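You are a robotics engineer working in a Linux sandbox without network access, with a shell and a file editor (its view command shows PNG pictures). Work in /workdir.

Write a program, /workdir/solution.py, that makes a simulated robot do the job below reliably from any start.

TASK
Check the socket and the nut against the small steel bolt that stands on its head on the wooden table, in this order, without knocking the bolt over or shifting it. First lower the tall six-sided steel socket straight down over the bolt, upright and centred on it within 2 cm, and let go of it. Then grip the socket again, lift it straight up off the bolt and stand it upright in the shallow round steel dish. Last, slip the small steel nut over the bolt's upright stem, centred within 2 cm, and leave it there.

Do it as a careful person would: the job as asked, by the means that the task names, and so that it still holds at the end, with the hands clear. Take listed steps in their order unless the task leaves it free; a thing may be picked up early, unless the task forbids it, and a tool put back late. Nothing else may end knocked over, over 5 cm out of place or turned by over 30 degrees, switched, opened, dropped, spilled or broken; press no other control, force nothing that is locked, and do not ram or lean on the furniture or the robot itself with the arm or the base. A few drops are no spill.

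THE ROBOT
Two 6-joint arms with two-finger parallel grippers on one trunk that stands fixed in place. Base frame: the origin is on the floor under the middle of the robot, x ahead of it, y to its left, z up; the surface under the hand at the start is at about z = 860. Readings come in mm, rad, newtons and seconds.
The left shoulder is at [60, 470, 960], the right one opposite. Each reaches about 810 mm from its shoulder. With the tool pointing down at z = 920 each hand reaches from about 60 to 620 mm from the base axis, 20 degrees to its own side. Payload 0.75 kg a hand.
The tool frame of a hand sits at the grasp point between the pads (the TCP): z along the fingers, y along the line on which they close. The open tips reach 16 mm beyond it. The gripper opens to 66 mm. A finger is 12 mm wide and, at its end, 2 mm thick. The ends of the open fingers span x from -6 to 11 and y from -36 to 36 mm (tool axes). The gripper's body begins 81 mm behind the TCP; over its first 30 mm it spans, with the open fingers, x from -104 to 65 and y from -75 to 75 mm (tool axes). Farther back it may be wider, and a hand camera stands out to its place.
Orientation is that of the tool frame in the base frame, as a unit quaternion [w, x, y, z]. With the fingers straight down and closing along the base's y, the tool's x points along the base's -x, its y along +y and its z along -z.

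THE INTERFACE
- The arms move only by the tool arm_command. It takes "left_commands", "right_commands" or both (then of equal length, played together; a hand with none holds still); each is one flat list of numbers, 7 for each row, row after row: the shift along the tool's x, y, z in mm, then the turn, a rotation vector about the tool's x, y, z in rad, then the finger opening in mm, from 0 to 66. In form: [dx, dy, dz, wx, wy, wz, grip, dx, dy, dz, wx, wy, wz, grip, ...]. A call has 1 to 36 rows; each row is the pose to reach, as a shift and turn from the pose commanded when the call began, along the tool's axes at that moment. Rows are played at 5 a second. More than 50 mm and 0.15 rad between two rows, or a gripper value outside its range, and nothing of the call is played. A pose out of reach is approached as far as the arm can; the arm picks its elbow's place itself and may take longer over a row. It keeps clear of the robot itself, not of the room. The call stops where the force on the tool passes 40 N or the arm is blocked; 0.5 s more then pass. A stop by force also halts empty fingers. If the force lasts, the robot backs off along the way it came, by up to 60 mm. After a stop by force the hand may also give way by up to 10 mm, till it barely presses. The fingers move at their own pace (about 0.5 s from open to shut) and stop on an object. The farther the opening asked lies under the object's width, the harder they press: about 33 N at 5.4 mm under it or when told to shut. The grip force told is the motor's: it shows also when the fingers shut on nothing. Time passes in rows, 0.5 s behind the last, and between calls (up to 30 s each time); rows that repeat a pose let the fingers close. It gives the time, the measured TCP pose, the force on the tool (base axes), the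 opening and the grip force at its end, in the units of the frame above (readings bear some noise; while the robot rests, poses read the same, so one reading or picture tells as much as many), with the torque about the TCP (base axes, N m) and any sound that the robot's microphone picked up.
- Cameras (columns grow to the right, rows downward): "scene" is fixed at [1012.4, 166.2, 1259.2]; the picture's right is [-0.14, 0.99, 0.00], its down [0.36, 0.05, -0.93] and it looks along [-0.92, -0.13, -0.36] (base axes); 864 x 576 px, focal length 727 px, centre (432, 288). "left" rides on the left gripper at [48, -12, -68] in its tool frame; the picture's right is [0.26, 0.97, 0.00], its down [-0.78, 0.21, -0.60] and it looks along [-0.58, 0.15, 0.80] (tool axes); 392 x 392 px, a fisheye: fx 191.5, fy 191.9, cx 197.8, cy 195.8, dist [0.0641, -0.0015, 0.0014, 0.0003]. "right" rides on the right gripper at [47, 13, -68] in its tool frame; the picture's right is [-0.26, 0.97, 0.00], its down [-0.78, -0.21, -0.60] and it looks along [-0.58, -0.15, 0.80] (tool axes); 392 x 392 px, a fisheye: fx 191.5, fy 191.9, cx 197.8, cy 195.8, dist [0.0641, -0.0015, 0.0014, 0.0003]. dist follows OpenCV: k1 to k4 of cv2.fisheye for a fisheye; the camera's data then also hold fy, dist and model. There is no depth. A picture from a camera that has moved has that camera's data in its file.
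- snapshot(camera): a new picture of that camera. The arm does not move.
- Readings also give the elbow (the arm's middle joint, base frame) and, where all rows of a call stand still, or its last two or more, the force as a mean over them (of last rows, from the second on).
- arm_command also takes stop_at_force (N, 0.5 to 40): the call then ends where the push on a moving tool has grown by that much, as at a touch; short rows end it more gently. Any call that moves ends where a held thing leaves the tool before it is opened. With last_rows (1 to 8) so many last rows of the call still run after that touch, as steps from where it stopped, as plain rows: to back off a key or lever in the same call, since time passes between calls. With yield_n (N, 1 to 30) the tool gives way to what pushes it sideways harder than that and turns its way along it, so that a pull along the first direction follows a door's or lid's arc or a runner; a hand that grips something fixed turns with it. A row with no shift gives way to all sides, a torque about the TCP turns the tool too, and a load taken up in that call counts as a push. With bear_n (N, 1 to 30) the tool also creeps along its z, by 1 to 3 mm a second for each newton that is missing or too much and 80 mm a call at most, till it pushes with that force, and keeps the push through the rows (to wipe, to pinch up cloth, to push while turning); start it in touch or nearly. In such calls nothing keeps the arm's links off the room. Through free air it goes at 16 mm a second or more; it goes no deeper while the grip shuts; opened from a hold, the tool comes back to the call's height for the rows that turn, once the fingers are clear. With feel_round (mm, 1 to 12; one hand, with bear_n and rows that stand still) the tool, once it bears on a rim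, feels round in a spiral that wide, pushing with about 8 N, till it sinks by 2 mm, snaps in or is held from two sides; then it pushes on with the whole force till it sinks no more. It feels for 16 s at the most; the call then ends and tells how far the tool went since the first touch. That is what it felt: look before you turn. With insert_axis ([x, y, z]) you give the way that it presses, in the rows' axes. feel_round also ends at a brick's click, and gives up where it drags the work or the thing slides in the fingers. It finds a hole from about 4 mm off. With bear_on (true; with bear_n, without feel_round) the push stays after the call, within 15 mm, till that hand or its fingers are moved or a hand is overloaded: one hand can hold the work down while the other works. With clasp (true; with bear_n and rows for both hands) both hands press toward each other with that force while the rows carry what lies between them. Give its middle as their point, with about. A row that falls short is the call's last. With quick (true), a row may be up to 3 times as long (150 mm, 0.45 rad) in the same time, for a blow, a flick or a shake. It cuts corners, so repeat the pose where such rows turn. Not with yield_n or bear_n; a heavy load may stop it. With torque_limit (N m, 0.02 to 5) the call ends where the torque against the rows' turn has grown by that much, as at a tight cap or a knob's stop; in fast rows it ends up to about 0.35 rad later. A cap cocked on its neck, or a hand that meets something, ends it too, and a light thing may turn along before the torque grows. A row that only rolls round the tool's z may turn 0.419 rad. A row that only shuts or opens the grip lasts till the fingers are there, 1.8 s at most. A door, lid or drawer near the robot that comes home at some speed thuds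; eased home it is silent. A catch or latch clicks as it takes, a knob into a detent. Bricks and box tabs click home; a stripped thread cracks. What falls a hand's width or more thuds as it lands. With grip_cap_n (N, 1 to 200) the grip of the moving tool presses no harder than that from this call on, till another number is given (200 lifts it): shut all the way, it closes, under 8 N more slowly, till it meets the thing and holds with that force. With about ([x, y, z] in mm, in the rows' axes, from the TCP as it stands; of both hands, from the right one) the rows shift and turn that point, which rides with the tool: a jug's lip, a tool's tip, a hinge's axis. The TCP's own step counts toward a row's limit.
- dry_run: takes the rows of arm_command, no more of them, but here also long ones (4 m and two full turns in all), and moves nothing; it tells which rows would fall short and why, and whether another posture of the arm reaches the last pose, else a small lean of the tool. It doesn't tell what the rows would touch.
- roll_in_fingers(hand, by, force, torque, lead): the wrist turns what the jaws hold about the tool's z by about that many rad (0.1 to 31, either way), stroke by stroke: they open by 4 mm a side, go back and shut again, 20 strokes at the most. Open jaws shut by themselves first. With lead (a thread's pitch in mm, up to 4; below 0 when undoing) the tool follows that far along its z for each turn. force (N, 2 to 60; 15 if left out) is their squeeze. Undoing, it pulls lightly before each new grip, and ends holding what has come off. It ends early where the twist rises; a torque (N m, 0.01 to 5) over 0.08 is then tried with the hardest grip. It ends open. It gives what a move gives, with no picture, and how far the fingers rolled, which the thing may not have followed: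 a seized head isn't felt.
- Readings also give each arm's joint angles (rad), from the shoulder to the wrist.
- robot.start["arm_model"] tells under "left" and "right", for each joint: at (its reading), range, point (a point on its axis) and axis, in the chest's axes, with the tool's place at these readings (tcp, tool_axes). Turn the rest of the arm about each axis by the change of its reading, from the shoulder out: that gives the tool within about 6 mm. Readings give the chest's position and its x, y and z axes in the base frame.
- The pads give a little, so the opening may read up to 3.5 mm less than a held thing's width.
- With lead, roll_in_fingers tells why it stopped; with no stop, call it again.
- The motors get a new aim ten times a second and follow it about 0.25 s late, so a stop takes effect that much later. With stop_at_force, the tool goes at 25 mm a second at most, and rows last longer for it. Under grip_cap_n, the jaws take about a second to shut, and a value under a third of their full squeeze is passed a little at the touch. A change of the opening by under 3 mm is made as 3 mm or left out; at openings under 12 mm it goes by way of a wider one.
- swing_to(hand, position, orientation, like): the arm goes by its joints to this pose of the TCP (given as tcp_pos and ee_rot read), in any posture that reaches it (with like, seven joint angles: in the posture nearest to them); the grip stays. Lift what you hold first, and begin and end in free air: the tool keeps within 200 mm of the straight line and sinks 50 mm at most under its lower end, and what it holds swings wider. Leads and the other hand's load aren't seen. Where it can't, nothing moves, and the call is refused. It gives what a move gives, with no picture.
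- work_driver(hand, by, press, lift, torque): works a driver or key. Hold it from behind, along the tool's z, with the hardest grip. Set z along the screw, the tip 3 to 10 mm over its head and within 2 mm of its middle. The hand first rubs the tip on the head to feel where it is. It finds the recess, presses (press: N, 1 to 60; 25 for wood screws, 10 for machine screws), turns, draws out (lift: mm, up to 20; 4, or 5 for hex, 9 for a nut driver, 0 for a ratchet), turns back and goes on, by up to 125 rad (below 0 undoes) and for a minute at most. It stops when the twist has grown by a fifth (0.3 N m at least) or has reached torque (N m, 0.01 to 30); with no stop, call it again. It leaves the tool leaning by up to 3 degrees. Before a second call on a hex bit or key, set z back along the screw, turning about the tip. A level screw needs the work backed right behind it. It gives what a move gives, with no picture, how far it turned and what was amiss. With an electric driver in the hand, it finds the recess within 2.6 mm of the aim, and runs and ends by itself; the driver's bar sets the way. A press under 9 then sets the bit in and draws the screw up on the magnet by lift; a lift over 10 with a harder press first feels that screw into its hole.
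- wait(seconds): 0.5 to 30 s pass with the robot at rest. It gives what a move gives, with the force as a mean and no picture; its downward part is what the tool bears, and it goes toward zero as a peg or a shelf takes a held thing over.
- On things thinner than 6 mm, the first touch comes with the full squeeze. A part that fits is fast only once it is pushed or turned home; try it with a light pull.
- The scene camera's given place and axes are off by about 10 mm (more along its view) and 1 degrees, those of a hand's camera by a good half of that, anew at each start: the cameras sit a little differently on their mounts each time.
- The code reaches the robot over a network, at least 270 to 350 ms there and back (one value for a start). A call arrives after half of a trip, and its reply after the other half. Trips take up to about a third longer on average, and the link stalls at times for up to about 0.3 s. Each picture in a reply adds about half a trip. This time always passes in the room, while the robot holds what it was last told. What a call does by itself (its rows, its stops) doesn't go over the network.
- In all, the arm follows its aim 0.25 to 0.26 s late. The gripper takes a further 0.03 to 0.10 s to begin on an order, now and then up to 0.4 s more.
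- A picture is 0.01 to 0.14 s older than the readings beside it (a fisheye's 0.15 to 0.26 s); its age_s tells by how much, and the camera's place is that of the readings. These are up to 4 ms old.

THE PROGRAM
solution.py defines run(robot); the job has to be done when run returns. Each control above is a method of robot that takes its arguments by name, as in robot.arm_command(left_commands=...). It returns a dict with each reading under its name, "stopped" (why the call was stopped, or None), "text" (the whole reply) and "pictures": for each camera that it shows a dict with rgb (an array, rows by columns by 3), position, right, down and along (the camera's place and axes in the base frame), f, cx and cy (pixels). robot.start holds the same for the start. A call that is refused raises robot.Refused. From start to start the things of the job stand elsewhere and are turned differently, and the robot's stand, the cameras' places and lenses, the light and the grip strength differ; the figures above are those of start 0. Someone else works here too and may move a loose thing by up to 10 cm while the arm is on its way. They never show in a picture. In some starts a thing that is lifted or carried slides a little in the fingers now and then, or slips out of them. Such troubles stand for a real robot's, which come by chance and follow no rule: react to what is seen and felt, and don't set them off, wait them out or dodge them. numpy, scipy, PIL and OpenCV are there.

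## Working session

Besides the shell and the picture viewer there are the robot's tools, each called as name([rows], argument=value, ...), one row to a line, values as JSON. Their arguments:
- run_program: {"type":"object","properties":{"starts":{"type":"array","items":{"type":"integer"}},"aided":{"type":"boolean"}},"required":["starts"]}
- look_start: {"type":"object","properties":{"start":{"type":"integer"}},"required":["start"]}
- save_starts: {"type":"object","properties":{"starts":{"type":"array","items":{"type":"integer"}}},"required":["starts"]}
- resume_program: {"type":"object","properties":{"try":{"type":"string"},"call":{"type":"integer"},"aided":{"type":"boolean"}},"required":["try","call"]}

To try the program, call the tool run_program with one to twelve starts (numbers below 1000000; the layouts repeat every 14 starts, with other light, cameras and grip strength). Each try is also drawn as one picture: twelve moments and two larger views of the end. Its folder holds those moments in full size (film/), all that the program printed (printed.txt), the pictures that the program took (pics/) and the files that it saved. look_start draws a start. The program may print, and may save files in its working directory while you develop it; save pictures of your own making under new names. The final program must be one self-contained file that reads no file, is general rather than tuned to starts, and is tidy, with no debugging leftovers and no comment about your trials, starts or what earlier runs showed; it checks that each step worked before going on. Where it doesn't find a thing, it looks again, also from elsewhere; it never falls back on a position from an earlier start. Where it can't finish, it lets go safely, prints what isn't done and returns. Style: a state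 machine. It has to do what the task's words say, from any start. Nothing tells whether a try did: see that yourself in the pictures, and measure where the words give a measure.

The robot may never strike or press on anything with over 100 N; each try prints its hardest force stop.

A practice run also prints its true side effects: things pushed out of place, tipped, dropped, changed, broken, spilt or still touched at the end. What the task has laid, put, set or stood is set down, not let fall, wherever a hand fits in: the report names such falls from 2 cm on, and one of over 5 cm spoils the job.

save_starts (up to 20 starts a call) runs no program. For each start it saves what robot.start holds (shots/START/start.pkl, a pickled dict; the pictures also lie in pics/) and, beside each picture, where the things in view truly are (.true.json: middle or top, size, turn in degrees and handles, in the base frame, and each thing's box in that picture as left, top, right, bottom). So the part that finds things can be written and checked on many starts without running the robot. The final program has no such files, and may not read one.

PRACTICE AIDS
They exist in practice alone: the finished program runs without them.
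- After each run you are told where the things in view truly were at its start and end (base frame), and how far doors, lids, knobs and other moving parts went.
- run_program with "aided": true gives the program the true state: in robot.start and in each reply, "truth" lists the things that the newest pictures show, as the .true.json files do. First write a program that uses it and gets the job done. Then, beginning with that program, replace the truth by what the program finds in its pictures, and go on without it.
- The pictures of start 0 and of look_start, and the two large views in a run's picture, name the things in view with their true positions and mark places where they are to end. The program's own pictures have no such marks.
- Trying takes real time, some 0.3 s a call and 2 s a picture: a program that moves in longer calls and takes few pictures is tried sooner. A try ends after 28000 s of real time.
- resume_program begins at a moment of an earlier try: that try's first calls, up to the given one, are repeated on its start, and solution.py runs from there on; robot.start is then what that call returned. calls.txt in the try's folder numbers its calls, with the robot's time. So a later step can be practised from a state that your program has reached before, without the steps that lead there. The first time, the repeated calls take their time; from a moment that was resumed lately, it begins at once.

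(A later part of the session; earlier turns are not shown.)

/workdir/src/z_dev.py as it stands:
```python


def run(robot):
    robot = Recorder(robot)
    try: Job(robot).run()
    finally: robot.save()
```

```bash
cd /workdir && cat build.sh && wc -l src/* && cat src/e_hand.py src/f_job.py
```

```text
# sh build.sh -> dev build (logs); sh build.sh final -> clean build
if [ "$1" = final ]; then cat src/0_head.py src/a_geom.py src/a_gfit.py src/b_survey.py src/c_*.py src/d_arm.py src/e_hand.py src/f_job.py | grep -vE '^ *note(_state)?\(' > solution.py
else cat src/a_geom.py src/a_gfit.py src/b_survey.py src/c_*.py src/d_arm.py src/rec.py src/e_hand.py src/f_job.py src/z_dev.py > solution.py; fi
python -c "import ast;ast.parse(open('solution.py').read())"
  165 src/a_geom.py
   81 src/a_gfit.py
  341 src/b_survey.py
  219 src/c_things.py
  121 src/d_arm.py
  337 src/e_hand.py
  191 src/f_job.py
   27 src/rec.py
    6 src/z_dev.py
 1488 total


# ---------------------------------------------------------------- looking, gripping and setting down

def slab(x, y, z):
    return lattice(np.linspace(-x[0], x[1], 2 + int(sum(x) / 20)), np.linspace(-y, y, 3 + int(y / 10)), [z])


# The undersides of the finger roots, their rail, the camera and the motor housing, in the tool's axes.
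HULL = np.vstack([slab((25, 28), 50, -45), slab((20, 20), 75, -81), slab((-42, 66), 26, -64), slab((104, -50), 28, -105)])
SHOULDER, SIDEWAYS = np.array([0, 1, 0, 0, 0, 0]), np.array([1, 0, 0, 0, 1, 0])       # which joints are to move
OPEN = 50.0


def hull(opening):
    return np.vstack([HULL, slab((6, 11), opening / 2 + 3, 14), slab((14, 18), opening / 2 + 17, -20)])


def flats(pose):
    """The six azimuths that are square to the sides of a six-sided thing."""
    return heading(pose.R[:, 0]) + np.arange(6) * np.pi / 3


class Hand(Arm):
    """An arm with its camera, what it knows of the table, and the thing it holds."""

    def __init__(self, robot, hand, places):
        super().__init__(robot, hand)
        self.side = np.sign(self.kin.shoulder[1])
        self.places, self.ground = places, Ground()
        self.load = self.held = self.gripped = None          # the thing, its pose in the hand now and at first

    def play(self, rows):
        super().play(rows)
        if self.load and self.gap < self.load.width - 5:
            raise Slipped(f"the {self.load.name} has left the fingers")

    # ------------------------------------------------------------ getting about

    def outward(self, place):
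        return heading(place - self.kin.shoulder)

    def reaches(self, pose, bend=1.0):
        """Whether the arm takes this pose with its elbow well bent and its wrist clear of a lock."""
        facing_it = np.array([-self.side * self.outward(pose.p), 0.5, 1.5, 0.0, 0.9, 0.0])
        q = self.kin.solve(pose + (self.kin.pose(self.q) - self.tool()), facing_it)
        return q is not None and q[2] > bend and q[4] > 0.25 and abs(q[5]) < 2.6

    def leaning(self, place, azimuth):
        """The most upright pose in which the tool reaches the place."""
        for lean in np.arange(0.15, 1.0, 0.04):
            pose = Pose(place, pointing(azimuth, lean))
            if self.reaches(pose):
                return pose
        raise OutOfReach(f"the {self.hand} hand cannot reach {place.round()}")

    def clearance(self, heights, pose, parts):
        points = pose.outer(parts)
        return points[:, 2] - self.ground.under(heights, points)

    def safe_level(self, heights, pose):
        """How low the tool may be, over this place, with the hand and its load clear of everything."""
        parts, margin = hull(self.gap), 12.0
        if self.load:
            parts, margin = np.vstack([parts, self.held.outer(ring(self.load.radius, 0.0, 8))]), self.load.margin
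        return min(pose.p[2] + margin - self.clearance(heights, pose, parts).min(), TABLE_Z + 200)

    def move_over(self, goal):
        """Goes to the goal over whatever stands on the way. A load is carried no higher than it needs to be."""
        start, heights = self.tool(), self.ground.heights(self.places)
        way, far = goal - start, across(goal.p, start.p) > 80
        count = int(across(goal.p, start.p) / 10 + np.linalg.norm(way[3:]) / 0.15) + 2
        poses = [start + way * share for share in np.linspace(0, 1, count)]
        levels = maximum_filter1d([self.safe_level(heights, pose) for pose in poses], 3)
        if self.load and far:
            levels = levels.min() + np.ceil((levels - levels.min() - 2) / 8) * 8
            steps = np.flatnonzero(np.diff(levels))
            corners = [(0, levels[0])] + [(i + (levels[i] > levels[i + 1]), levels[i + k]) for i in steps for k in (0, 1)]
            corners.append((-1, levels[-1]))
        else:
            level = levels.max() if far else min(levels.max(), max(start.p[2], goal.p[2]))
            corners = [(i, level) for i in (0, -1) if level > poses[i].p[2]]
        note("move over", start.p, goal.p, [(int(i), round(z - 860)) for i, z in corners])
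        for i, level in corners:
            corner = poses[i] + UP * (level - poses[i].p[2])
            if min(np.linalg.norm(corner.p - end.p) for end in (self.tool(), goal)) > 4:
                self.travel(corner, 12.0 if self.load else 30.0)
        self.travel(goal, 12.0 if self.load else 30.0)

    def parked(self):
        return Pose([200.0, 330 * self.side, TABLE_Z + 270], pointing(-0.8 * self.side, 0.2))

    def steps_to(self, point, place):
        """The turns of waist, shoulder and wrist that take a point of the tool to the place, and their effects."""
        J = self.kin.jacobian(self.survey.true_angles(self.q), point)[:3]
        step = np.zeros(6)
        step[[0, 1, 4]] = np.linalg.solve(J[:, [0, 1, 4]], place - self.tool().outer(point))
        return step, J * step

    def lower(self, goal, point, within):
        """Brings a point of the tool straight down to the goal. Tells how far above it the point came to rest."""
        stalls, height = 0, self.tool().outer(point)[2] - goal[2]
        for _ in range(30):
            if height < within or stalls == 3:
                break
            drop = min(6.0, max(0.7 * height, 1.5)) + 1.5 * stalls
            self.nudge(self.steps_to(point, goal + UP * (height - drop))[0], free=stalls == 0)
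            before, height = height, self.tool().outer(point)[2] - goal[2]
            stalls = stalls + 1 if height > before - 0.4 else 0
            note("lower", self.tool().outer(point) - goal, drop)
        return height

    def rise(self, by):
        """Goes straight up, the first part without stirring the elbow."""
        start = self.tool()
        self.nudge(self.steps_to(PAD, start.outer(PAD) + UP * min(by, 12.0))[0])
        if self.tool().p[2] < start.p[2] + by - 3:
            self.travel(start + UP * by, 8.0 if self.load else 15.0)
        note("rise", self.tool().outer(PAD) - start.outer(PAD))

    # ------------------------------------------------------------ looking

    def look(self, resting=False):
        """Takes and locates a picture, and checks in it how the held thing sits."""
        bodies = [pose.outer(shape.body()) for shape, pose in self.places.items()]
        if self.load:
            bodies.append(self.carried().outer(self.load.body()))
        view = self.survey.add(self.snapshot(), self.q, self.gap, bodies)
        if self.load:
            self.held = measure_held(self.load, view, self.tool(), self.held, resting)
            view.cover(view.free, self.carried().outer(self.load.body()), 2)
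        self.ground.add(view)
        note("look", view.pose.p, view.located)
        return view

    def survey_table(self, again):
        """Looks over this arm's side of the table from above, from other places each time again."""
        views = [self.look()] if across(self.tool().p, self.parked().p) < 50 else []
        for x, y, height in ((290, 200, 230), (290, 110, 210), (310, 10, 210), (420, 30, 210), (440, 150, 210)):
            place = np.array([x + 35 * again, (y - 20 * again) * self.side, TABLE_Z + height])
            self.travel(self.leaning(place, self.outward(place) + (0.5 - 0.45 * again) * self.side))
            views.append(self.look())
        return views

    def confirm(self, shape, views):
        """Measures a thing anew at its known place, where the latest of the views must show it."""
        place = self.places[shape].p
        pose, met = measure(shape, views, place, 3.0)
        latest = measure(shape, views[-1:], pose.p, 0.0)[1] if views[1:] else met
        note("confirm", shape.name, len(views), pose.p, pose.p - place, met, latest)
        if min(met, latest + 0.1) < 0.5:
            raise Lost(shape)
        self.places[shape] = pose
        return pose

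    def spot(self, shape, views):
        """Searches the views for a thing, at its last known place and as far as it may have been moved."""
        near, found = self.places.pop(shape).p, []
        for place in [near] + [place for _, place in likely_places(shape, views, near, 130.0)[:4]]:
            in_dish = DISH in self.places and across(place, self.places[DISH].p) < DISH.radius
            found.append(measure(shape, views, np.r_[place[:2], TABLE_Z + DISH.floor * in_dish], 4.5))
        pose, met = max(found, key=lambda result: result[1])
        note("spot", shape.name, pose.p, pose.p - near, np.array([m for _, m in found]), np.array([across(p.p, pose.p) for p, _ in found]).round())
        if met < 0.6:
            raise Lost(shape)
        self.places[shape] = pose
        self.ground.clear(shape, pose)

    def inspect(self, shape):
        """Looks at a thing from two sides with the empty hand."""
        place = self.places[shape].p
        azimuth, views = self.outward(place), []
        for aside in (25.0, -25.0):
            pose = self.leaning(standing(place, azimuth).outer(np.array([-10.0, aside, shape.height / 2 + 100])), azimuth)
            lift = max(self.safe_level(self.ground.heights(self.places), pose) - pose.p[2], 0.0)
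            self.move_over(self.leaning(pose.p + UP * lift, azimuth))
            views.append(self.look())
        self.spot(shape, views)

    # ------------------------------------------------------------ choosing how to hold a thing

    def any_turn(self, place):
        return self.outward(place) + np.arange(-1.5, 1.6, 0.25)

    def heights_without(self, *shapes):
        return self.ground.heights({shape: pose for shape, pose in self.places.items() if shape not in shapes})

    def best_turn(self, place, held, azimuths, heights, bend=1.0):
        """The cost and the best of the azimuths for holding a thing at the place; None where none is in reach."""
        options, parts = [], hull(OPEN)
        for azimuth in azimuths:
            aside = wrap(azimuth - self.outward(place))
            pose = standing(place, azimuth) * held.inverse()
            if abs(aside) < 1.9:
                points = pose.outer(parts)
                tops = self.ground.under(heights, points) - TABLE_Z
                risk = np.clip(1.25 - (points[:, 2] - TABLE_Z) / (tops + 1), 0, 0.6) * (tops > 0)
                options.append((0.5 * risk.sum() + 0.2 * aside ** 2, azimuth, pose))
        for cost, azimuth, pose in sorted(options, key=lambda option: option[0]):
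            if self.reaches(pose, bend) and self.reaches(pose + UP * 50, bend):
                return cost, azimuth
        return None

    def plan_grasp(self, shape, target, turns):
        """The azimuth and lean at which a thing is best taken, so that it can go on the target at one of the turns."""
        pose, plans, heights = self.places[shape], [], self.heights_without(shape, target)
        for lean in np.arange(0.2, 0.95, 0.05):
            if plans and lean > min(plans)[0]:
                break
            put = self.best_turn(self.places[target].p, shape.grasp(lean), turns, heights)
            take = put and self.best_turn(pose.p, shape.grasp(lean), flats(pose), heights)
            if take:
                plans.append((lean + put[0] + take[0], take[1], lean))
        if not plans:
            raise OutOfReach(f"the {self.hand} hand cannot take the {shape.name} to the {target.name}")
        note("plan", shape.name, min(plans), wrap(min(plans)[1] - self.outward(pose.p)))
        return min(plans)[1:]

    # ------------------------------------------------------------ handling

    def pick(self, shape, azimuth, lean):
        """Grips a thing where it stands, looking at it again on the way down."""
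        def goal():
            return standing(self.places[shape].p, azimuth) * shape.grasp(lean).inverse()
        self.grip = OPEN
        self.move_over(goal() + UP * (shape.height - shape.grip_height + 30))
        views = [self.look()]
        azimuth += wrap(flats(self.confirm(shape, views))[0] - azimuth, np.pi / 3)
        self.travel(goal() + UP * 12, 8.0)
        views.append(self.look())
        self.confirm(shape, views)
        self.lower(goal().outer(PAD), PAD, 1.0)
        self.confirm(shape, views + [self.look()])
        note("at grasp", goal().inner(self.tool().p), self.tool().p - goal().p)
        self.set_fingers(*shape.width + np.array([14.0, 8.0, 3.0, -2.0]), 0.0, 0.0)
        if abs(self.gap - shape.width) > 2.5:
            raise Trouble(f"the fingers shut to {self.gap} mm and not on the {shape.name}")
        tool, pose = self.tool(), self.places.pop(shape)
        tilt = turn([0.0, np.pi - np.arctan2(-tool.R[2, 0], -tool.R[2, 2]), 0.0]).T
        middle = tool.inner(pose.p + UP * shape.grip_height) * [1, 0, 1]
        self.load, self.held = shape, Pose(middle - tilt[:, 2] * shape.grip_height, tilt)
        self.look(resting=True)
        self.gripped = self.held
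        note("gripped", self.gap, self.held - shape.grasp(lean))

    def carried(self):
        return self.tool() * self.held

    def holding_at(self, foot, azimuth):
        return standing(foot, azimuth) * self.held.inverse()

    def look_holding(self):
        """Takes a picture, and objects if the load has slid too far to go on with it."""
        view, moved = self.look(), self.held - self.gripped
        if np.linalg.norm(moved[:3]) > 0.02 * self.load.height ** 1.5 or np.linalg.norm(moved[3:]) > 0.15:
            raise Trouble(f"the {self.load.name} has slid in the fingers")
        return view

    def lift_clear(self):
        """Raises the load straight up till it is clear of whatever stands under it."""
        foot = self.carried().p
        under = [pose.p[2] + shape.height for shape, pose in self.places.items() if across(pose.p, foot) < shape.radius + 15]
        by = max(under + [TABLE_Z]) + self.load.margin - foot[2]
        if by > 2:
            self.rise(by)

    def bring_to(self, shape, turns):
        """Carries the load to just over a thing, and measures that from either side on the way.
        Gives the azimuth, one of the turns, and the views."""
        place, over = self.places[shape].p, UP * (shape.height + self.load.margin)
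        best = self.best_turn(place, self.held, turns, self.heights_without(shape), 0.75)
        if not best:
            raise OutOfReach(f"the {self.hand} hand cannot reach the {shape.name}")
        azimuth, views, width = best[1], [], self.load.width
        back = (self.carried().p - place) * [1, 1, 0]
        if np.linalg.norm(back) > shape.radius + 95:
            short = self.holding_at(place + unit(back) * (shape.radius + 65), azimuth)
            self.move_over(short + UP * (self.safe_level(self.ground.heights(self.places), short) - short.p[2]))
            self.look_holding()
        side = np.copysign(1.3, standing(place, azimuth).inner(self.carried().p)[1])
        for offset in ((0.2, side, 0), (0.2, -side, 0), (0.9, -0.4 * side, 0))[:2 + (self.load is NUT)]:
            self.move_over(self.holding_at(standing(place + over, azimuth).outer(width * np.array(offset)), azimuth))
            views.append(self.look_holding())
        self.confirm(shape, views)
        return azimuth, views

    def thread(self, entry, within, dips):
        """Lines the load's foot up over the entry and dips it by the shoulder alone, so that no other joint stirs.
        Where it meets the rim, it tries again a little to one side. Tells if it went in."""
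        foot, tried, delays, short = self.held.p, 0, 0, 0
        for _ in range(10 * dips):
            aim = entry + within * min(tried // 2, 2) * np.array([np.cos(2.4 * tried), np.sin(2.4 * tried), 0.0])
            step, effects = self.steps_to(foot, aim)
            height, off = self.tool().outer(foot)[2] - entry[2], effects[:2] * SIDEWAYS
            if height < -1.8:
                return True
            if tried == dips:
                break
            if height < 1.0:
                self.nudge(self.steps_to(foot, entry + UP * (2.5 + delays))[0] * SHOULDER)
                delays = delays + 1 if self.tool().outer(foot)[2] < entry[2] + 1 else 0
            elif height > 6.0 or np.linalg.norm(off.sum(1)) > within * (1 + delays / 4):
                sinking = self.steps_to(foot, entry + UP * 3)[0] * SHOULDER * (height > 6.0)
                self.nudge(step * (np.linalg.norm(off, axis=0) > within / 2) + sinking)
                delays += 1
            else:
                self.nudge(self.steps_to(foot, entry - UP * (3 + short))[0] * SHOULDER, free=False)
                short = min(short + 1, 4) if self.tool().outer(foot)[2] > entry[2] + 1 else short
                tried, delays = tried + 1, 0
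                note("dip", (self.carried().inner(entry) * -1), np.degrees(wrap(flats(self.carried())[0] - flats(self.places[BOLT])[0], np.pi / 3)))
        return False

    def release(self):
        shape = self.load
        self.places[shape] = self.carried()
        self.load = None
        self.set_fingers(*shape.width + np.array([-4.0, -1.0, 2.5, 6.0, 12.0, 20.0, 20.0]))
        self.rise(50)

    def put_aside(self):
        """Stands the load on the nearest open patch of the table."""
        self.look()
        self.lift_clear()
        heights = self.ground.heights(self.places)
        spot = self.ground.open_spot(heights, self.carried().p)
        azimuth = heading(self.carried().R[:, 0])
        azimuth = (self.best_turn(spot, self.held, [azimuth], heights, 0.75)
                   or self.best_turn(spot, self.held, self.any_turn(spot), heights, 0.6) or (0, azimuth))[1]
        self.move_over(self.holding_at(spot + UP * self.load.margin, azimuth))
        self.lower(spot, self.held.p, 0.5)
        self.release()

    def back_off(self):
        """Opens the empty fingers and takes them straight up, clear of the things of the job."""
        self.set_fingers(OPEN, OPEN)
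        if self.tool().p[2] < TABLE_Z + 95:
            self.rise(TABLE_Z + 105 - self.tool().p[2])


# ---------------------------------------------------------------- the job

class Step:
    """Puts a thing on a target, to rest at `level`. At the height `entry` the two must line up within `fit`,
    and where the fit is close, with their six sides parallel."""

    def __init__(self, words, thing, target, level, entry=None, fit=None):
        self.words, self.thing, self.target, self.level, self.entry, self.fit = words, thing, target, level, entry, fit
        self.close = fit is not None and fit < 0.5


STEPS = [Step("lower the socket over the bolt", SOCKET, BOLT, 0.0, BOLT.head, 0.7),
         Step("stand the socket in the dish", SOCKET, DISH, DISH.floor),
         Step("slip the nut over the bolt", NUT, BOLT, BOLT.head, BOLT.height, 0.25)]
THINGS = (DISH, SOCKET, NUT, BOLT)
MOST_TROUBLES, MOST_SURVEYS = 14, 4


class Job:
    """The state machine. Each state does its part, checks it and returns the next state;
    a Trouble raised in any of them leads to `recover`."""

    def __init__(self, robot):
        self.places, self.guesses, self.to_do = {}, {}, list(STEPS)
        self.hands = [Hand(robot, hand, self.places) for hand in ("right", "left")]
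        self.hand = self.unable = self.azimuth = self.views = None
        self.surveys = self.troubles = self.misses = 0

    @property
    def step(self):
        return self.to_do[0]

    def use(self, hand):
        """Makes this the working hand, with the other one out of the way."""
        if self.hand not in (None, hand):
            self.hand.move_over(self.hand.parked())
        self.hand = hand
        return hand

    def turns(self):
        """The azimuths at which the thing may go on its target."""
        target = self.places[self.step.target]
        return flats(target) if self.step.close else self.hand.any_turn(target.p)

    def begin(self):
        for hand in self.hands:
            hand.travel(hand.parked())
        return self.survey

    def survey(self):
        """Looks over the whole table, and lists where each missing thing may be."""
        if self.surveys == MOST_SURVEYS:
            return self.finish
        found = {shape: [] for shape in THINGS if shape not in self.places}
        for hand in self.hands:
            self.use(hand)
            if self.surveys:
                hand.move_over(hand.parked())
            views = hand.survey_table(self.surveys % 3)
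            for shape in found:
                found[shape] += likely_places(shape, views, np.array([450.0, 60 * hand.side]), 290.0)
        self.surveys += 1
        for shape in found:
            guesses = self.guesses[shape] = []
            taken = [(other.radius + 25, pose.p) for other, pose in self.places.items() if shape is BOLT]
            for _, place in sorted(found[shape], key=lambda guess: -guess[0]):
                if all(across(place, other) > room for room, other in taken) and len(guesses) < 3:
                    guesses.append(place)
                    taken.append((30.0, place))
            note("guesses", shape.name, np.array(guesses)[:, :2].round().tolist())
            self.next_guess(shape)
        return self.find

    def next_guess(self, shape):
        if shape not in self.places and self.guesses[shape]:
            self.places[shape] = standing(self.guesses[shape].pop(0), 0.0)
        return shape in self.places

    def find(self):
        """Chooses the hand for the step, and has it look closely at the target and the thing."""
        thing, target = self.step.thing, self.step.target
        if not (self.next_guess(thing) and self.next_guess(target)):
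            return self.survey
        ends = np.array([self.places[thing].p, self.places[target].p])
        hand = self.use(min(self.hands, key=lambda h: across(ends, h.kin.shoulder).max()
                            - 30 * (h is self.hand) + 500 * (h is self.unable)))
        if not (thing is SOCKET and target is BOLT and across(*ends) < SOCKET.radius):
            hand.inspect(target)
        hand.inspect(thing)
        return self.take

    def take(self):
        hand, step = self.hand, self.step
        hand.pick(step.thing, *hand.plan_grasp(step.thing, step.target, self.turns()))
        hand.lift_clear()
        hand.look_holding()
        return self.bring

    def bring(self):
        self.azimuth, self.views = self.hand.bring_to(self.step.target, self.turns())
        return self.line_up

    def line_up(self):
        """Centres the thing over the target, and gets it past the place where the two must fit."""
        hand, step = self.hand, self.step
        target = self.places[step.target]
        if step.close:
            twist = np.radians((0, 3, -3, 0, 6, -6)[self.misses % 6])
            self.azimuth += wrap(flats(target)[0] - self.azimuth, np.pi / 3) + twist
        over = step.target.height + step.thing.margin
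        for height in (over,) if step.close else (over, step.level + 13):
            hand.travel(hand.holding_at(target.p + UP * height, self.azimuth), 6.0)
            hand.look_holding()
            target = hand.confirm(step.target, self.views)
        if step.entry is None or hand.thread(target.p + UP * step.entry, step.fit, 8 if step.close else 3):
            return self.set_down
        self.misses += 1
        hand.lift_clear()
        if self.misses % 3 == 0:
            raise Trouble(f"the {step.thing.name} does not go over the {step.target.name}")
        return self.bring

    def set_down(self):
        hand, step = self.hand, self.step
        if hand.lower(self.places[step.target].p + UP * step.level, hand.held.p, 0.8) > 3:
            hand.look()
            if hand.lower(self.places[step.target].p + UP * step.level, hand.held.p, 0.8) > 3:
                raise Trouble(f"the {step.thing.name} does not come to rest on the {step.target.name}")
        hand.release()
        return self.verify

    def verify(self):
        """Checks in a new picture that the thing stands upright where it belongs."""
        hand, step = self.hand, self.step
        target = self.places[step.target].p
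        self.places[step.thing].p[2] = target[2] + step.level
        off = across(hand.confirm(step.thing, [hand.look()]).p, target)
        if off > (25 if step.target is DISH else 6):
            raise Trouble(f"the {step.thing.name} stands {off:.0f} mm off the {step.target.name}")
        print(f"Done: {step.words} ({off:.1f} mm off centre).")
        self.to_do.pop(0)
        self.unable, self.misses = None, 0
        return self.find if self.to_do else self.finish

    def recover(self):
        """Frees the hand, so that the step can begin again."""
        hand = self.hand
        if hand.load:
            hand.put_aside()
        hand.back_off()
        return self.find if self.guesses else self.survey

    def finish(self):
        hand = self.hand
        if hand.load:
            hand.lower(np.r_[hand.carried().p[:2], TABLE_Z], hand.held.p, 0.5)
            hand.release()
        hand.back_off()
        hand.move_over(hand.parked())

    def after(self, trouble):
        """The state that follows a trouble."""
        print(f"Trouble: {trouble}.")
        self.hand = hand = self.hand or self.hands[0]
        note("TROUBLE", trouble, hand.tool().p)
        self.troubles += 1
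        if isinstance(trouble, Slipped) and hand.load:
            self.places[hand.load] = standing(np.r_[hand.carried().p[:2], TABLE_Z], 0.0)
            hand.load = None
        if isinstance(trouble, OutOfReach):
            self.unable = hand
        if self.troubles > MOST_TROUBLES + 2:
            return None
        return self.recover if self.troubles < MOST_TROUBLES else self.finish

    def run(self):
        state = self.begin
        while state:
            note_state(self, state)
            try:
                state = state()
            except Trouble as trouble:
                state = self.after(trouble)
        for step in self.to_do:
            print(f"Not done: {step.words}.")


def run(robot):
    Job(robot).run()
```

```bash
cd /workdir && cat src/c_things.py src/a_gfit.py
```

```text
# ---------------------------------------------------------------- the things of the job

PAD = np.array([4.3, 0.0, 11.0])          # the point between the pads that is put on a thing's axis
TOE = np.array([9.9, 0.0, 16.0])          # the lowest corner of a leaning fingertip


def ring(radius, z, count):
    angles = np.arange(count + 1) * 2 * np.pi / count
    return np.column_stack([radius * np.cos(angles), radius * np.sin(angles), np.full(count + 1, z)])


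def hexagon(across_flats, z):
    return ring(across_flats / np.sqrt(3), z, 6)[:, [1, 0, 2]][::-1]


def circle(radius, z, count):
    return pieces(ring(radius / np.cos(np.pi / count) ** (2 / 3), z, count), 1, 0.0)


def facing(ends, eye):
    """How far the upright side under each piece is turned toward the eye."""
    middle = ends.mean(1)
    return (unit(middle * [1, 1, 0]) * unit(eye - middle)).sum(1)


def rim_score(views, plane, radius, dark=False):
    """How clearly a circle, or a dark disc, shows about each point of a level grid of 1 mm."""
    total, count = np.zeros((2,) + plane.shape[:2], np.float32), 16 + 8 * int(radius / 20)
    for view in views:
        where = view.project(plane)
        seen = sample(view.free, where, cv2.INTER_NEAREST).astype(np.float32)
        slope = np.gradient(blur(sample(view.grey, where, cv2.INTER_CUBIC), 0.7 + radius / 60))
        for x, y, _ in ring(1.0, 0.0, count)[1:].astype(np.float32):
            out, along = x * slope[0] + y * slope[1], x * slope[1] - y * slope[0]
            edge = np.sqrt(abs(out)) * (np.sign(out) if dark else 1) - np.sqrt(abs(along))
            shift = np.float32([[1, 0, -radius * y], [0, 1, -radius * x]])
            total += [cv2.warpAffine(part, shift, seen.shape[::-1]) for part in (seen * edge, seen)]
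    return total[0] / (total[1] + 1.5 * count)


def glint_score(views, plane, heights, clear):
    """How much more contrast than bare wood shows at these heights over each point of a level grid of 1 mm,
    less that found `clear` mm away: high at a small thing that stands apart."""
    total, seen = 0.0, 0.0
    for view in views:
        grey = view.image.mean(2)
        grey = np.log(grey + np.median(grey[view.free > 0]))
        contrast = np.sqrt(blur(abs(grey - blur(grey, 2.5)), 0.8))
        contrast /= np.percentile(contrast[view.free > 0], 30)
        for z in heights:
            where = view.project(plane[::2, ::2] + UP * z)
            free = sample(view.free, where, cv2.INTER_NEAREST)
            total, seen = total + free * (sample(contrast, where) - 1), seen + free
    score = (total / (seen + len(heights))).astype(np.float32)
    about = cv2.circle(np.zeros((clear + 1,) * 2, np.uint8), (clear // 2,) * 2, clear // 2, 1)
    return cv2.resize(score - cv2.dilate(score, about), plane.shape[1::-1])


class Shape:
    """A thing in its own frame: the origin is the middle of its foot and z points up.
    edges(eye) gives the pieces of its outline, which of them border on a dark hole and which are in sight.
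    clue(views, plane) tells roughly how likely it is to stand at each point of a level grid of 1 mm."""

    turns = np.radians(np.arange(0.0, 60.0, 5.0))

    def __init__(self, name, width, height):
        self.name, self.width, self.height = name, width, height
        self.radius = width / np.sqrt(3)

    def body(self):
        return np.vstack([ring(self.radius + 1, z, 12) for z in (0.0, self.height)])


class Prism(Shape):
    """A six-sided piece of steel with a dark hole in its top."""

    def __init__(self, name, width, height, grip_height):
        super().__init__(name, width, height)
        self.hole, self.grip_height = 0.45 * width, grip_height
        self.margin = 8 + height / 10          # room kept under it when carried

    def grasp(self, lean):
        """Its pose in the tool's axes when it is gripped across two flats at this lean."""
        R = pointing(0.0, lean)
        return Pose(np.r_[-(R @ PAD)[:2], self.grip_height - (R @ TOE)[2]], R).inverse()

    def clue(self, views, plane):
        top = plane + UP * self.height
        return rim_score(views, top, 0.525 * self.width) + rim_score(views, top, 0.525 * self.hole, dark=True)

    def edges(self, eye):
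        hole = pieces(hexagon(self.hole, self.height)[::-1], 1, 0.15)
        top, foot = pieces(hexagon(self.width, self.height), 2), pieces(hexagon(self.width, 0.0), 2)
        corners = np.stack([hexagon(self.width, z)[:6] for z in (0.0, self.height)], 1)
        upright = pieces(corners, int(self.height / 20) + 1, 0.2).reshape(-1, 2, 3)
        from_above = unit(eye - UP * self.height)[2] > 0.2
        in_sight = np.r_[[from_above] * 6, from_above | (facing(top, eye) > 0), facing(foot, eye) > 0.25,
                         facing(upright, eye) > 0.05]
        ends = np.concatenate([hole, top, foot, upright])
        return ends, np.arange(len(ends)) < 6, in_sight


class Bolt(Shape):
    """Stands on its head. Its flat tip and the head's bevel make true edges; the shiny sides do not."""

    head, tip = 6.5, 7.8

    def clue(self, views, plane):
        return glint_score(views, plane, np.arange(4.0, self.height, 6.0), 20)

    def edges(self, eye):
        corners = np.stack([hexagon(self.width - 2.9, self.head), hexagon(self.width, self.head - 1.3)])
        head = np.concatenate([*pieces(corners, 2, 0.08), *pieces(corners[:, :6].swapaxes(0, 1), 1, 0.1)])
        middle = head.mean(1)
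        ray = eye - middle
        nearest = -(middle * ray)[:, :2].sum(1) / (ray[:, :2] ** 2).sum(1)
        nearest = np.clip(nearest, 0, (self.height - middle[:, 2]) / ray[:, 2])
        past_stem = np.linalg.norm((middle + ray * nearest[:, None])[:, :2], axis=1) > self.tip / 2 + 1
        turned = facing(head, eye) > np.repeat([-1.0, 0.1], [12, 18])
        ends = np.concatenate([circle(self.tip / 2, self.height, 10), head])
        return ends, np.zeros(len(ends), bool), np.r_[[True] * 10, past_stem & turned]


class Dish(Shape):
    turns = [0.0]
    floor = 4.0

    def __init__(self, name, width, height):
        super().__init__(name, width, height)
        self.radius = width / 2

    def clue(self, views, plane):
        return rim_score(views, plane + UP * self.height, self.radius)

    def edges(self, eye):
        return circle(self.radius, self.height, 36), np.zeros(36, bool), np.ones(36, bool)


SOCKET = Prism("socket", 27.0, 64.0, 32.0)
NUT = Prism("nut", 19.0, 9.5, 1.8)
BOLT = Bolt("bolt", 16.0, 31.6)
DISH = Dish("dish", 109.0, 26.0)


def likely_places(shape, views, middle, reach):
    """Scores and places, best first, where the shape may stand within `reach` of the middle."""
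    steps = np.arange(-reach - shape.radius, reach + shape.radius)
    plane = (np.r_[middle[:2], TABLE_Z] + lattice(steps, steps, [0.0])).reshape(len(steps), -1, 3)
    score = shape.clue(views, plane)
    peaks = np.argwhere(score == cv2.dilate(score, np.ones((21, 21), np.uint8)))
    best = tuple(peaks[np.argsort(-score[tuple(peaks.T)])[:8]].T)
    return list(zip(score[best], plane[best]))


def outline_in(view, shape, pose):
    ends, rising, in_sight = shape.edges(pose.inner(view.pose.p))
    ends = view.project(pose.outer(ends))
    return view.image, ends, rising, in_sight & view.shows(ends).all(1)


def best_place(shape, views, near, radius, step):
    """The place and turn, on a grid about `near`, at which the shape's outline meets the most edges."""
    shifts = lattice(*[np.arange(-radius, radius + 0.01, step)] * 2, [0.0])
    turns = shape.turns[::3] if step > 0.5 else shape.turns
    score = np.zeros((len(turns), len(shifts)))
    for view in views:
        for row, yaw in enumerate(turns):
            pose = standing(near, yaw)
            ends, rising, in_sight = shape.edges(pose.inner(view.pose.p))
            ends = pose.outer(ends[in_sight])
            middle = view.project(ends.mean(1) + shifts[:, None])
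            half = np.diff(view.project(ends), axis=1) / 2 * [[-1], [1]]
            strength = edge_score(view.image, middle[:, :, None] + half, rising[in_sight])
            seen = sample(view.free, middle, cv2.INTER_NEAREST)
            score[row] += (np.where(seen, np.sqrt(np.clip(strength, 0, 16)), 1.0) - 1.0).sum(1)
    row, column = np.unravel_index(score.argmax(), score.shape)
    return near + shifts[column], turns[row]


def measure(shape, views, near, radius):
    """The pose of the shape standing within `radius` of `near`, and the share of its outline that is seen."""
    if radius > 2:
        near, _ = best_place(shape, views, near, radius, max(0.75, shape.width / 50))
    near, yaw = best_place(shape, views, near, 1.5, 0.25)

    def outline(x):
        return [outline_in(view, shape, standing([x[0], x[1], near[2]], x[2])) for view in views]
    x, met = fit_outline(outline, [near[0], near[1], yaw], [1.0, 1.0, 0.05], (1.5, 1.0, 1.0))
    return standing([x[0], x[1], near[2]], x[2]), met


def measure_held(shape, view, tool, held, resting=False):
    """The pose of a thing between the fingers, in the tool's axes; the same `held` if it has not moved.
    Resting on the table it can only have shifted sideways; lifted, it can only have slid down and swung."""
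    pivot = held.inner(PAD) * UP

    def shifted(x):
        return held * (Pose(pivot, np.eye(3)) + x) * Pose(-pivot, np.eye(3))

    def outline(x):
        pose = shifted(x)
        ends, _, in_sight = shape.edges((tool * pose).inner(view.pose.p))
        ends = pose.outer(ends)
        between_pads = abs(ends[..., 1]).max(1) < view.gap / 2 - 0.3
        return [(view.image, view.project(tool.outer(ends)), False, in_sight & between_pads)]
    guess, spread = np.zeros(6), [0.5, 0.5, 0.02, 0.002, 0.003, 0.03]
    if not resting:
        tries = lattice([0.0], [0.0], np.arange(-0.7, 0.1, 0.01) * shape.height, [0.0], np.arange(-0.3, 0.31, 0.05), [0.0])
        in_sight = outline(guess)[0][3]
        ends = np.array([outline(x)[0][1][in_sight] for x in np.vstack([guess, tries])])
        score = np.sqrt(np.clip(edge_score(view.image, ends, False), 0, 16)).sum(1)
        spread = [0.05, 0.2, 0.5, 0.003, 0.02, 0.01]
        if score.max() > 1.15 * score[0]:
            guess, spread = tries[score[1:].argmax()], [0.5, 0.3, 1.0, 0.01, 0.05, 0.02]
    x, met = fit_outline(outline, guess, spread, (2.0, 1.5, 1.0))
    note("held", shape.name, x, met)
    return shifted(x) if resting or abs(x[2]) > 0.8 or abs(x[4]) > 0.04 else held


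# ---------------------------------------------------------------- fitting outlines to pictures

def pieces(corners, count, margin=0.12):
    """Cuts the line through the corners into `count` short pieces a side: an array of pairs of ends."""
    corners = np.asarray(corners, float)
    cuts = np.linspace(margin, 1 - margin, count + 1)[:, None]
    points = corners[..., :-1, None, :] * (1 - cuts) + corners[..., 1:, None, :] * cuts
    return np.stack([points[..., :-1, :], points[..., 1:, :]], -2).reshape(*corners.shape[:-2], -1, 2, corners.shape[-1])


def normals(ends):
    """Across each piece, toward its left as one follows it in the picture."""
    along = unit(ends[..., 1, :] - ends[..., 0, :] + 1e-9)
    return np.stack([along[..., 1], -along[..., 0]], -1)


def slopes(image, ends, offsets):
    """How steeply each colour rises across each piece, at these offsets from it in pixels."""
    share = np.linspace(0.07, 0.93, 7)[:, None]
    line = ends[:, None, 0] * (1 - share) + ends[:, None, 1] * share
    across = np.concatenate([offsets - 0.5, offsets + 0.5])
    where = line[:, None] + normals(ends)[:, None, None] * across[:, None, None]
    values = sample(image, where.reshape(len(ends), -1, 2), cv2.INTER_CUBIC)
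    values = values.reshape(len(ends), 2, len(offsets), len(share), -1).mean(3)
    return values[:, 1] - values[:, 0]


def find_edges(image, ends, rising, reach):
    """The offset and the steepness of the nearest strong edge at each piece.
    Where `rising` is set, only edges that grow brighter along the normal count."""
    offsets = np.arange(-reach - 0.5, reach + 0.51, 0.25)
    slope = slopes(image, ends, offsets)
    steep = np.where(np.reshape(rising, (-1, 1)), np.maximum(slope.mean(2), 0), np.sqrt((slope ** 2).mean(2)))
    before, here, after = steep[:, :-4], steep[:, 2:-2], steep[:, 4:]
    peaks = (here >= steep[:, 1:-3]) & (here > steep[:, 3:-1]) & (2 * here > before + after)
    best = (peaks * here * np.exp(-0.5 * (offsets[2:-2] / reach) ** 2)).argmax(1)
    before, here, after, found = [a[np.arange(len(ends)), best] for a in (before, here, after, peaks)]
    fine = 0.25 * (after - before) / np.maximum(2 * here - before - after, 1e-6)
    return offsets[2:-2][best] + np.clip(fine, -0.25, 0.25), here * found


def fit_outline(outline, guess, spread, reaches):
    """Adjusts the parameters of outline(x) until it lies on edges in the pictures.
    outline gives a list of (image, ends of pieces in pixels, rising, which pieces are in sight).
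    Returns the parameters and the share of the pieces in sight that met an edge."""
    x, spread = np.array(guess, float), np.array(spread, float)

    def middles(values):
        return np.concatenate([ends.mean(1) for _, ends, _, _ in outline(values)])
    for reach in reaches:
        parts = outline(x)
        offset, steep = np.concatenate([find_edges(*part[:3], reach) for part in parts], 1)
        ends, in_sight = [np.concatenate([part[i] for part in parts]) for i in (1, 3)]
        length = np.linalg.norm(ends[:, 1] - ends[:, 0], axis=1)
        noise = np.hypot(0.15, 2.5 / (steep * np.sqrt(length) + 1e-3))
        weight = in_sight / noise
        J = np.column_stack([((middles(x + step) - ends.mean(1)) * normals(ends)).sum(1) * 100
                             for step in np.diag(spread / 100)])
        prior, step, trust = (guess - x) / spread, np.zeros(len(x)), weight / np.hypot(1, offset / reach)
        for _ in range(8):
            A = J * trust[:, None]
            step = np.linalg.solve(A.T @ A + np.eye(len(x)), A.T @ (offset * trust) + prior)
            misfit = offset - J @ step
            trust = weight / np.hypot(1, misfit / np.maximum(1.5 * noise, reach / 6))
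        x += step * spread
    met = in_sight & (abs(misfit) < 0.7) & (steep > 1.5)
    return x, met.sum() / max(in_sight.sum(), 12)


def edge_score(image, ends, rising):
    """How well each of many outlines (outlines by pieces by 2 by 2, in pixels) lies on edges, piece by piece."""
    middle, across = ends.mean(2), normals(ends)
    slope = np.concatenate([sample(image, m + a * 0.7) - sample(image, m - a * 0.7)
                            for m, a in zip(*[np.array_split(v, len(ends) // 30000 + 1) for v in (middle, across)])]) / 1.4
    return np.where(rising, slope.mean(2), np.sqrt((slope ** 2).mean(2)))


def lattice(*axes):
    return np.stack(np.meshgrid(*axes, indexing="ij"), -1).reshape(-1, len(axes))
```

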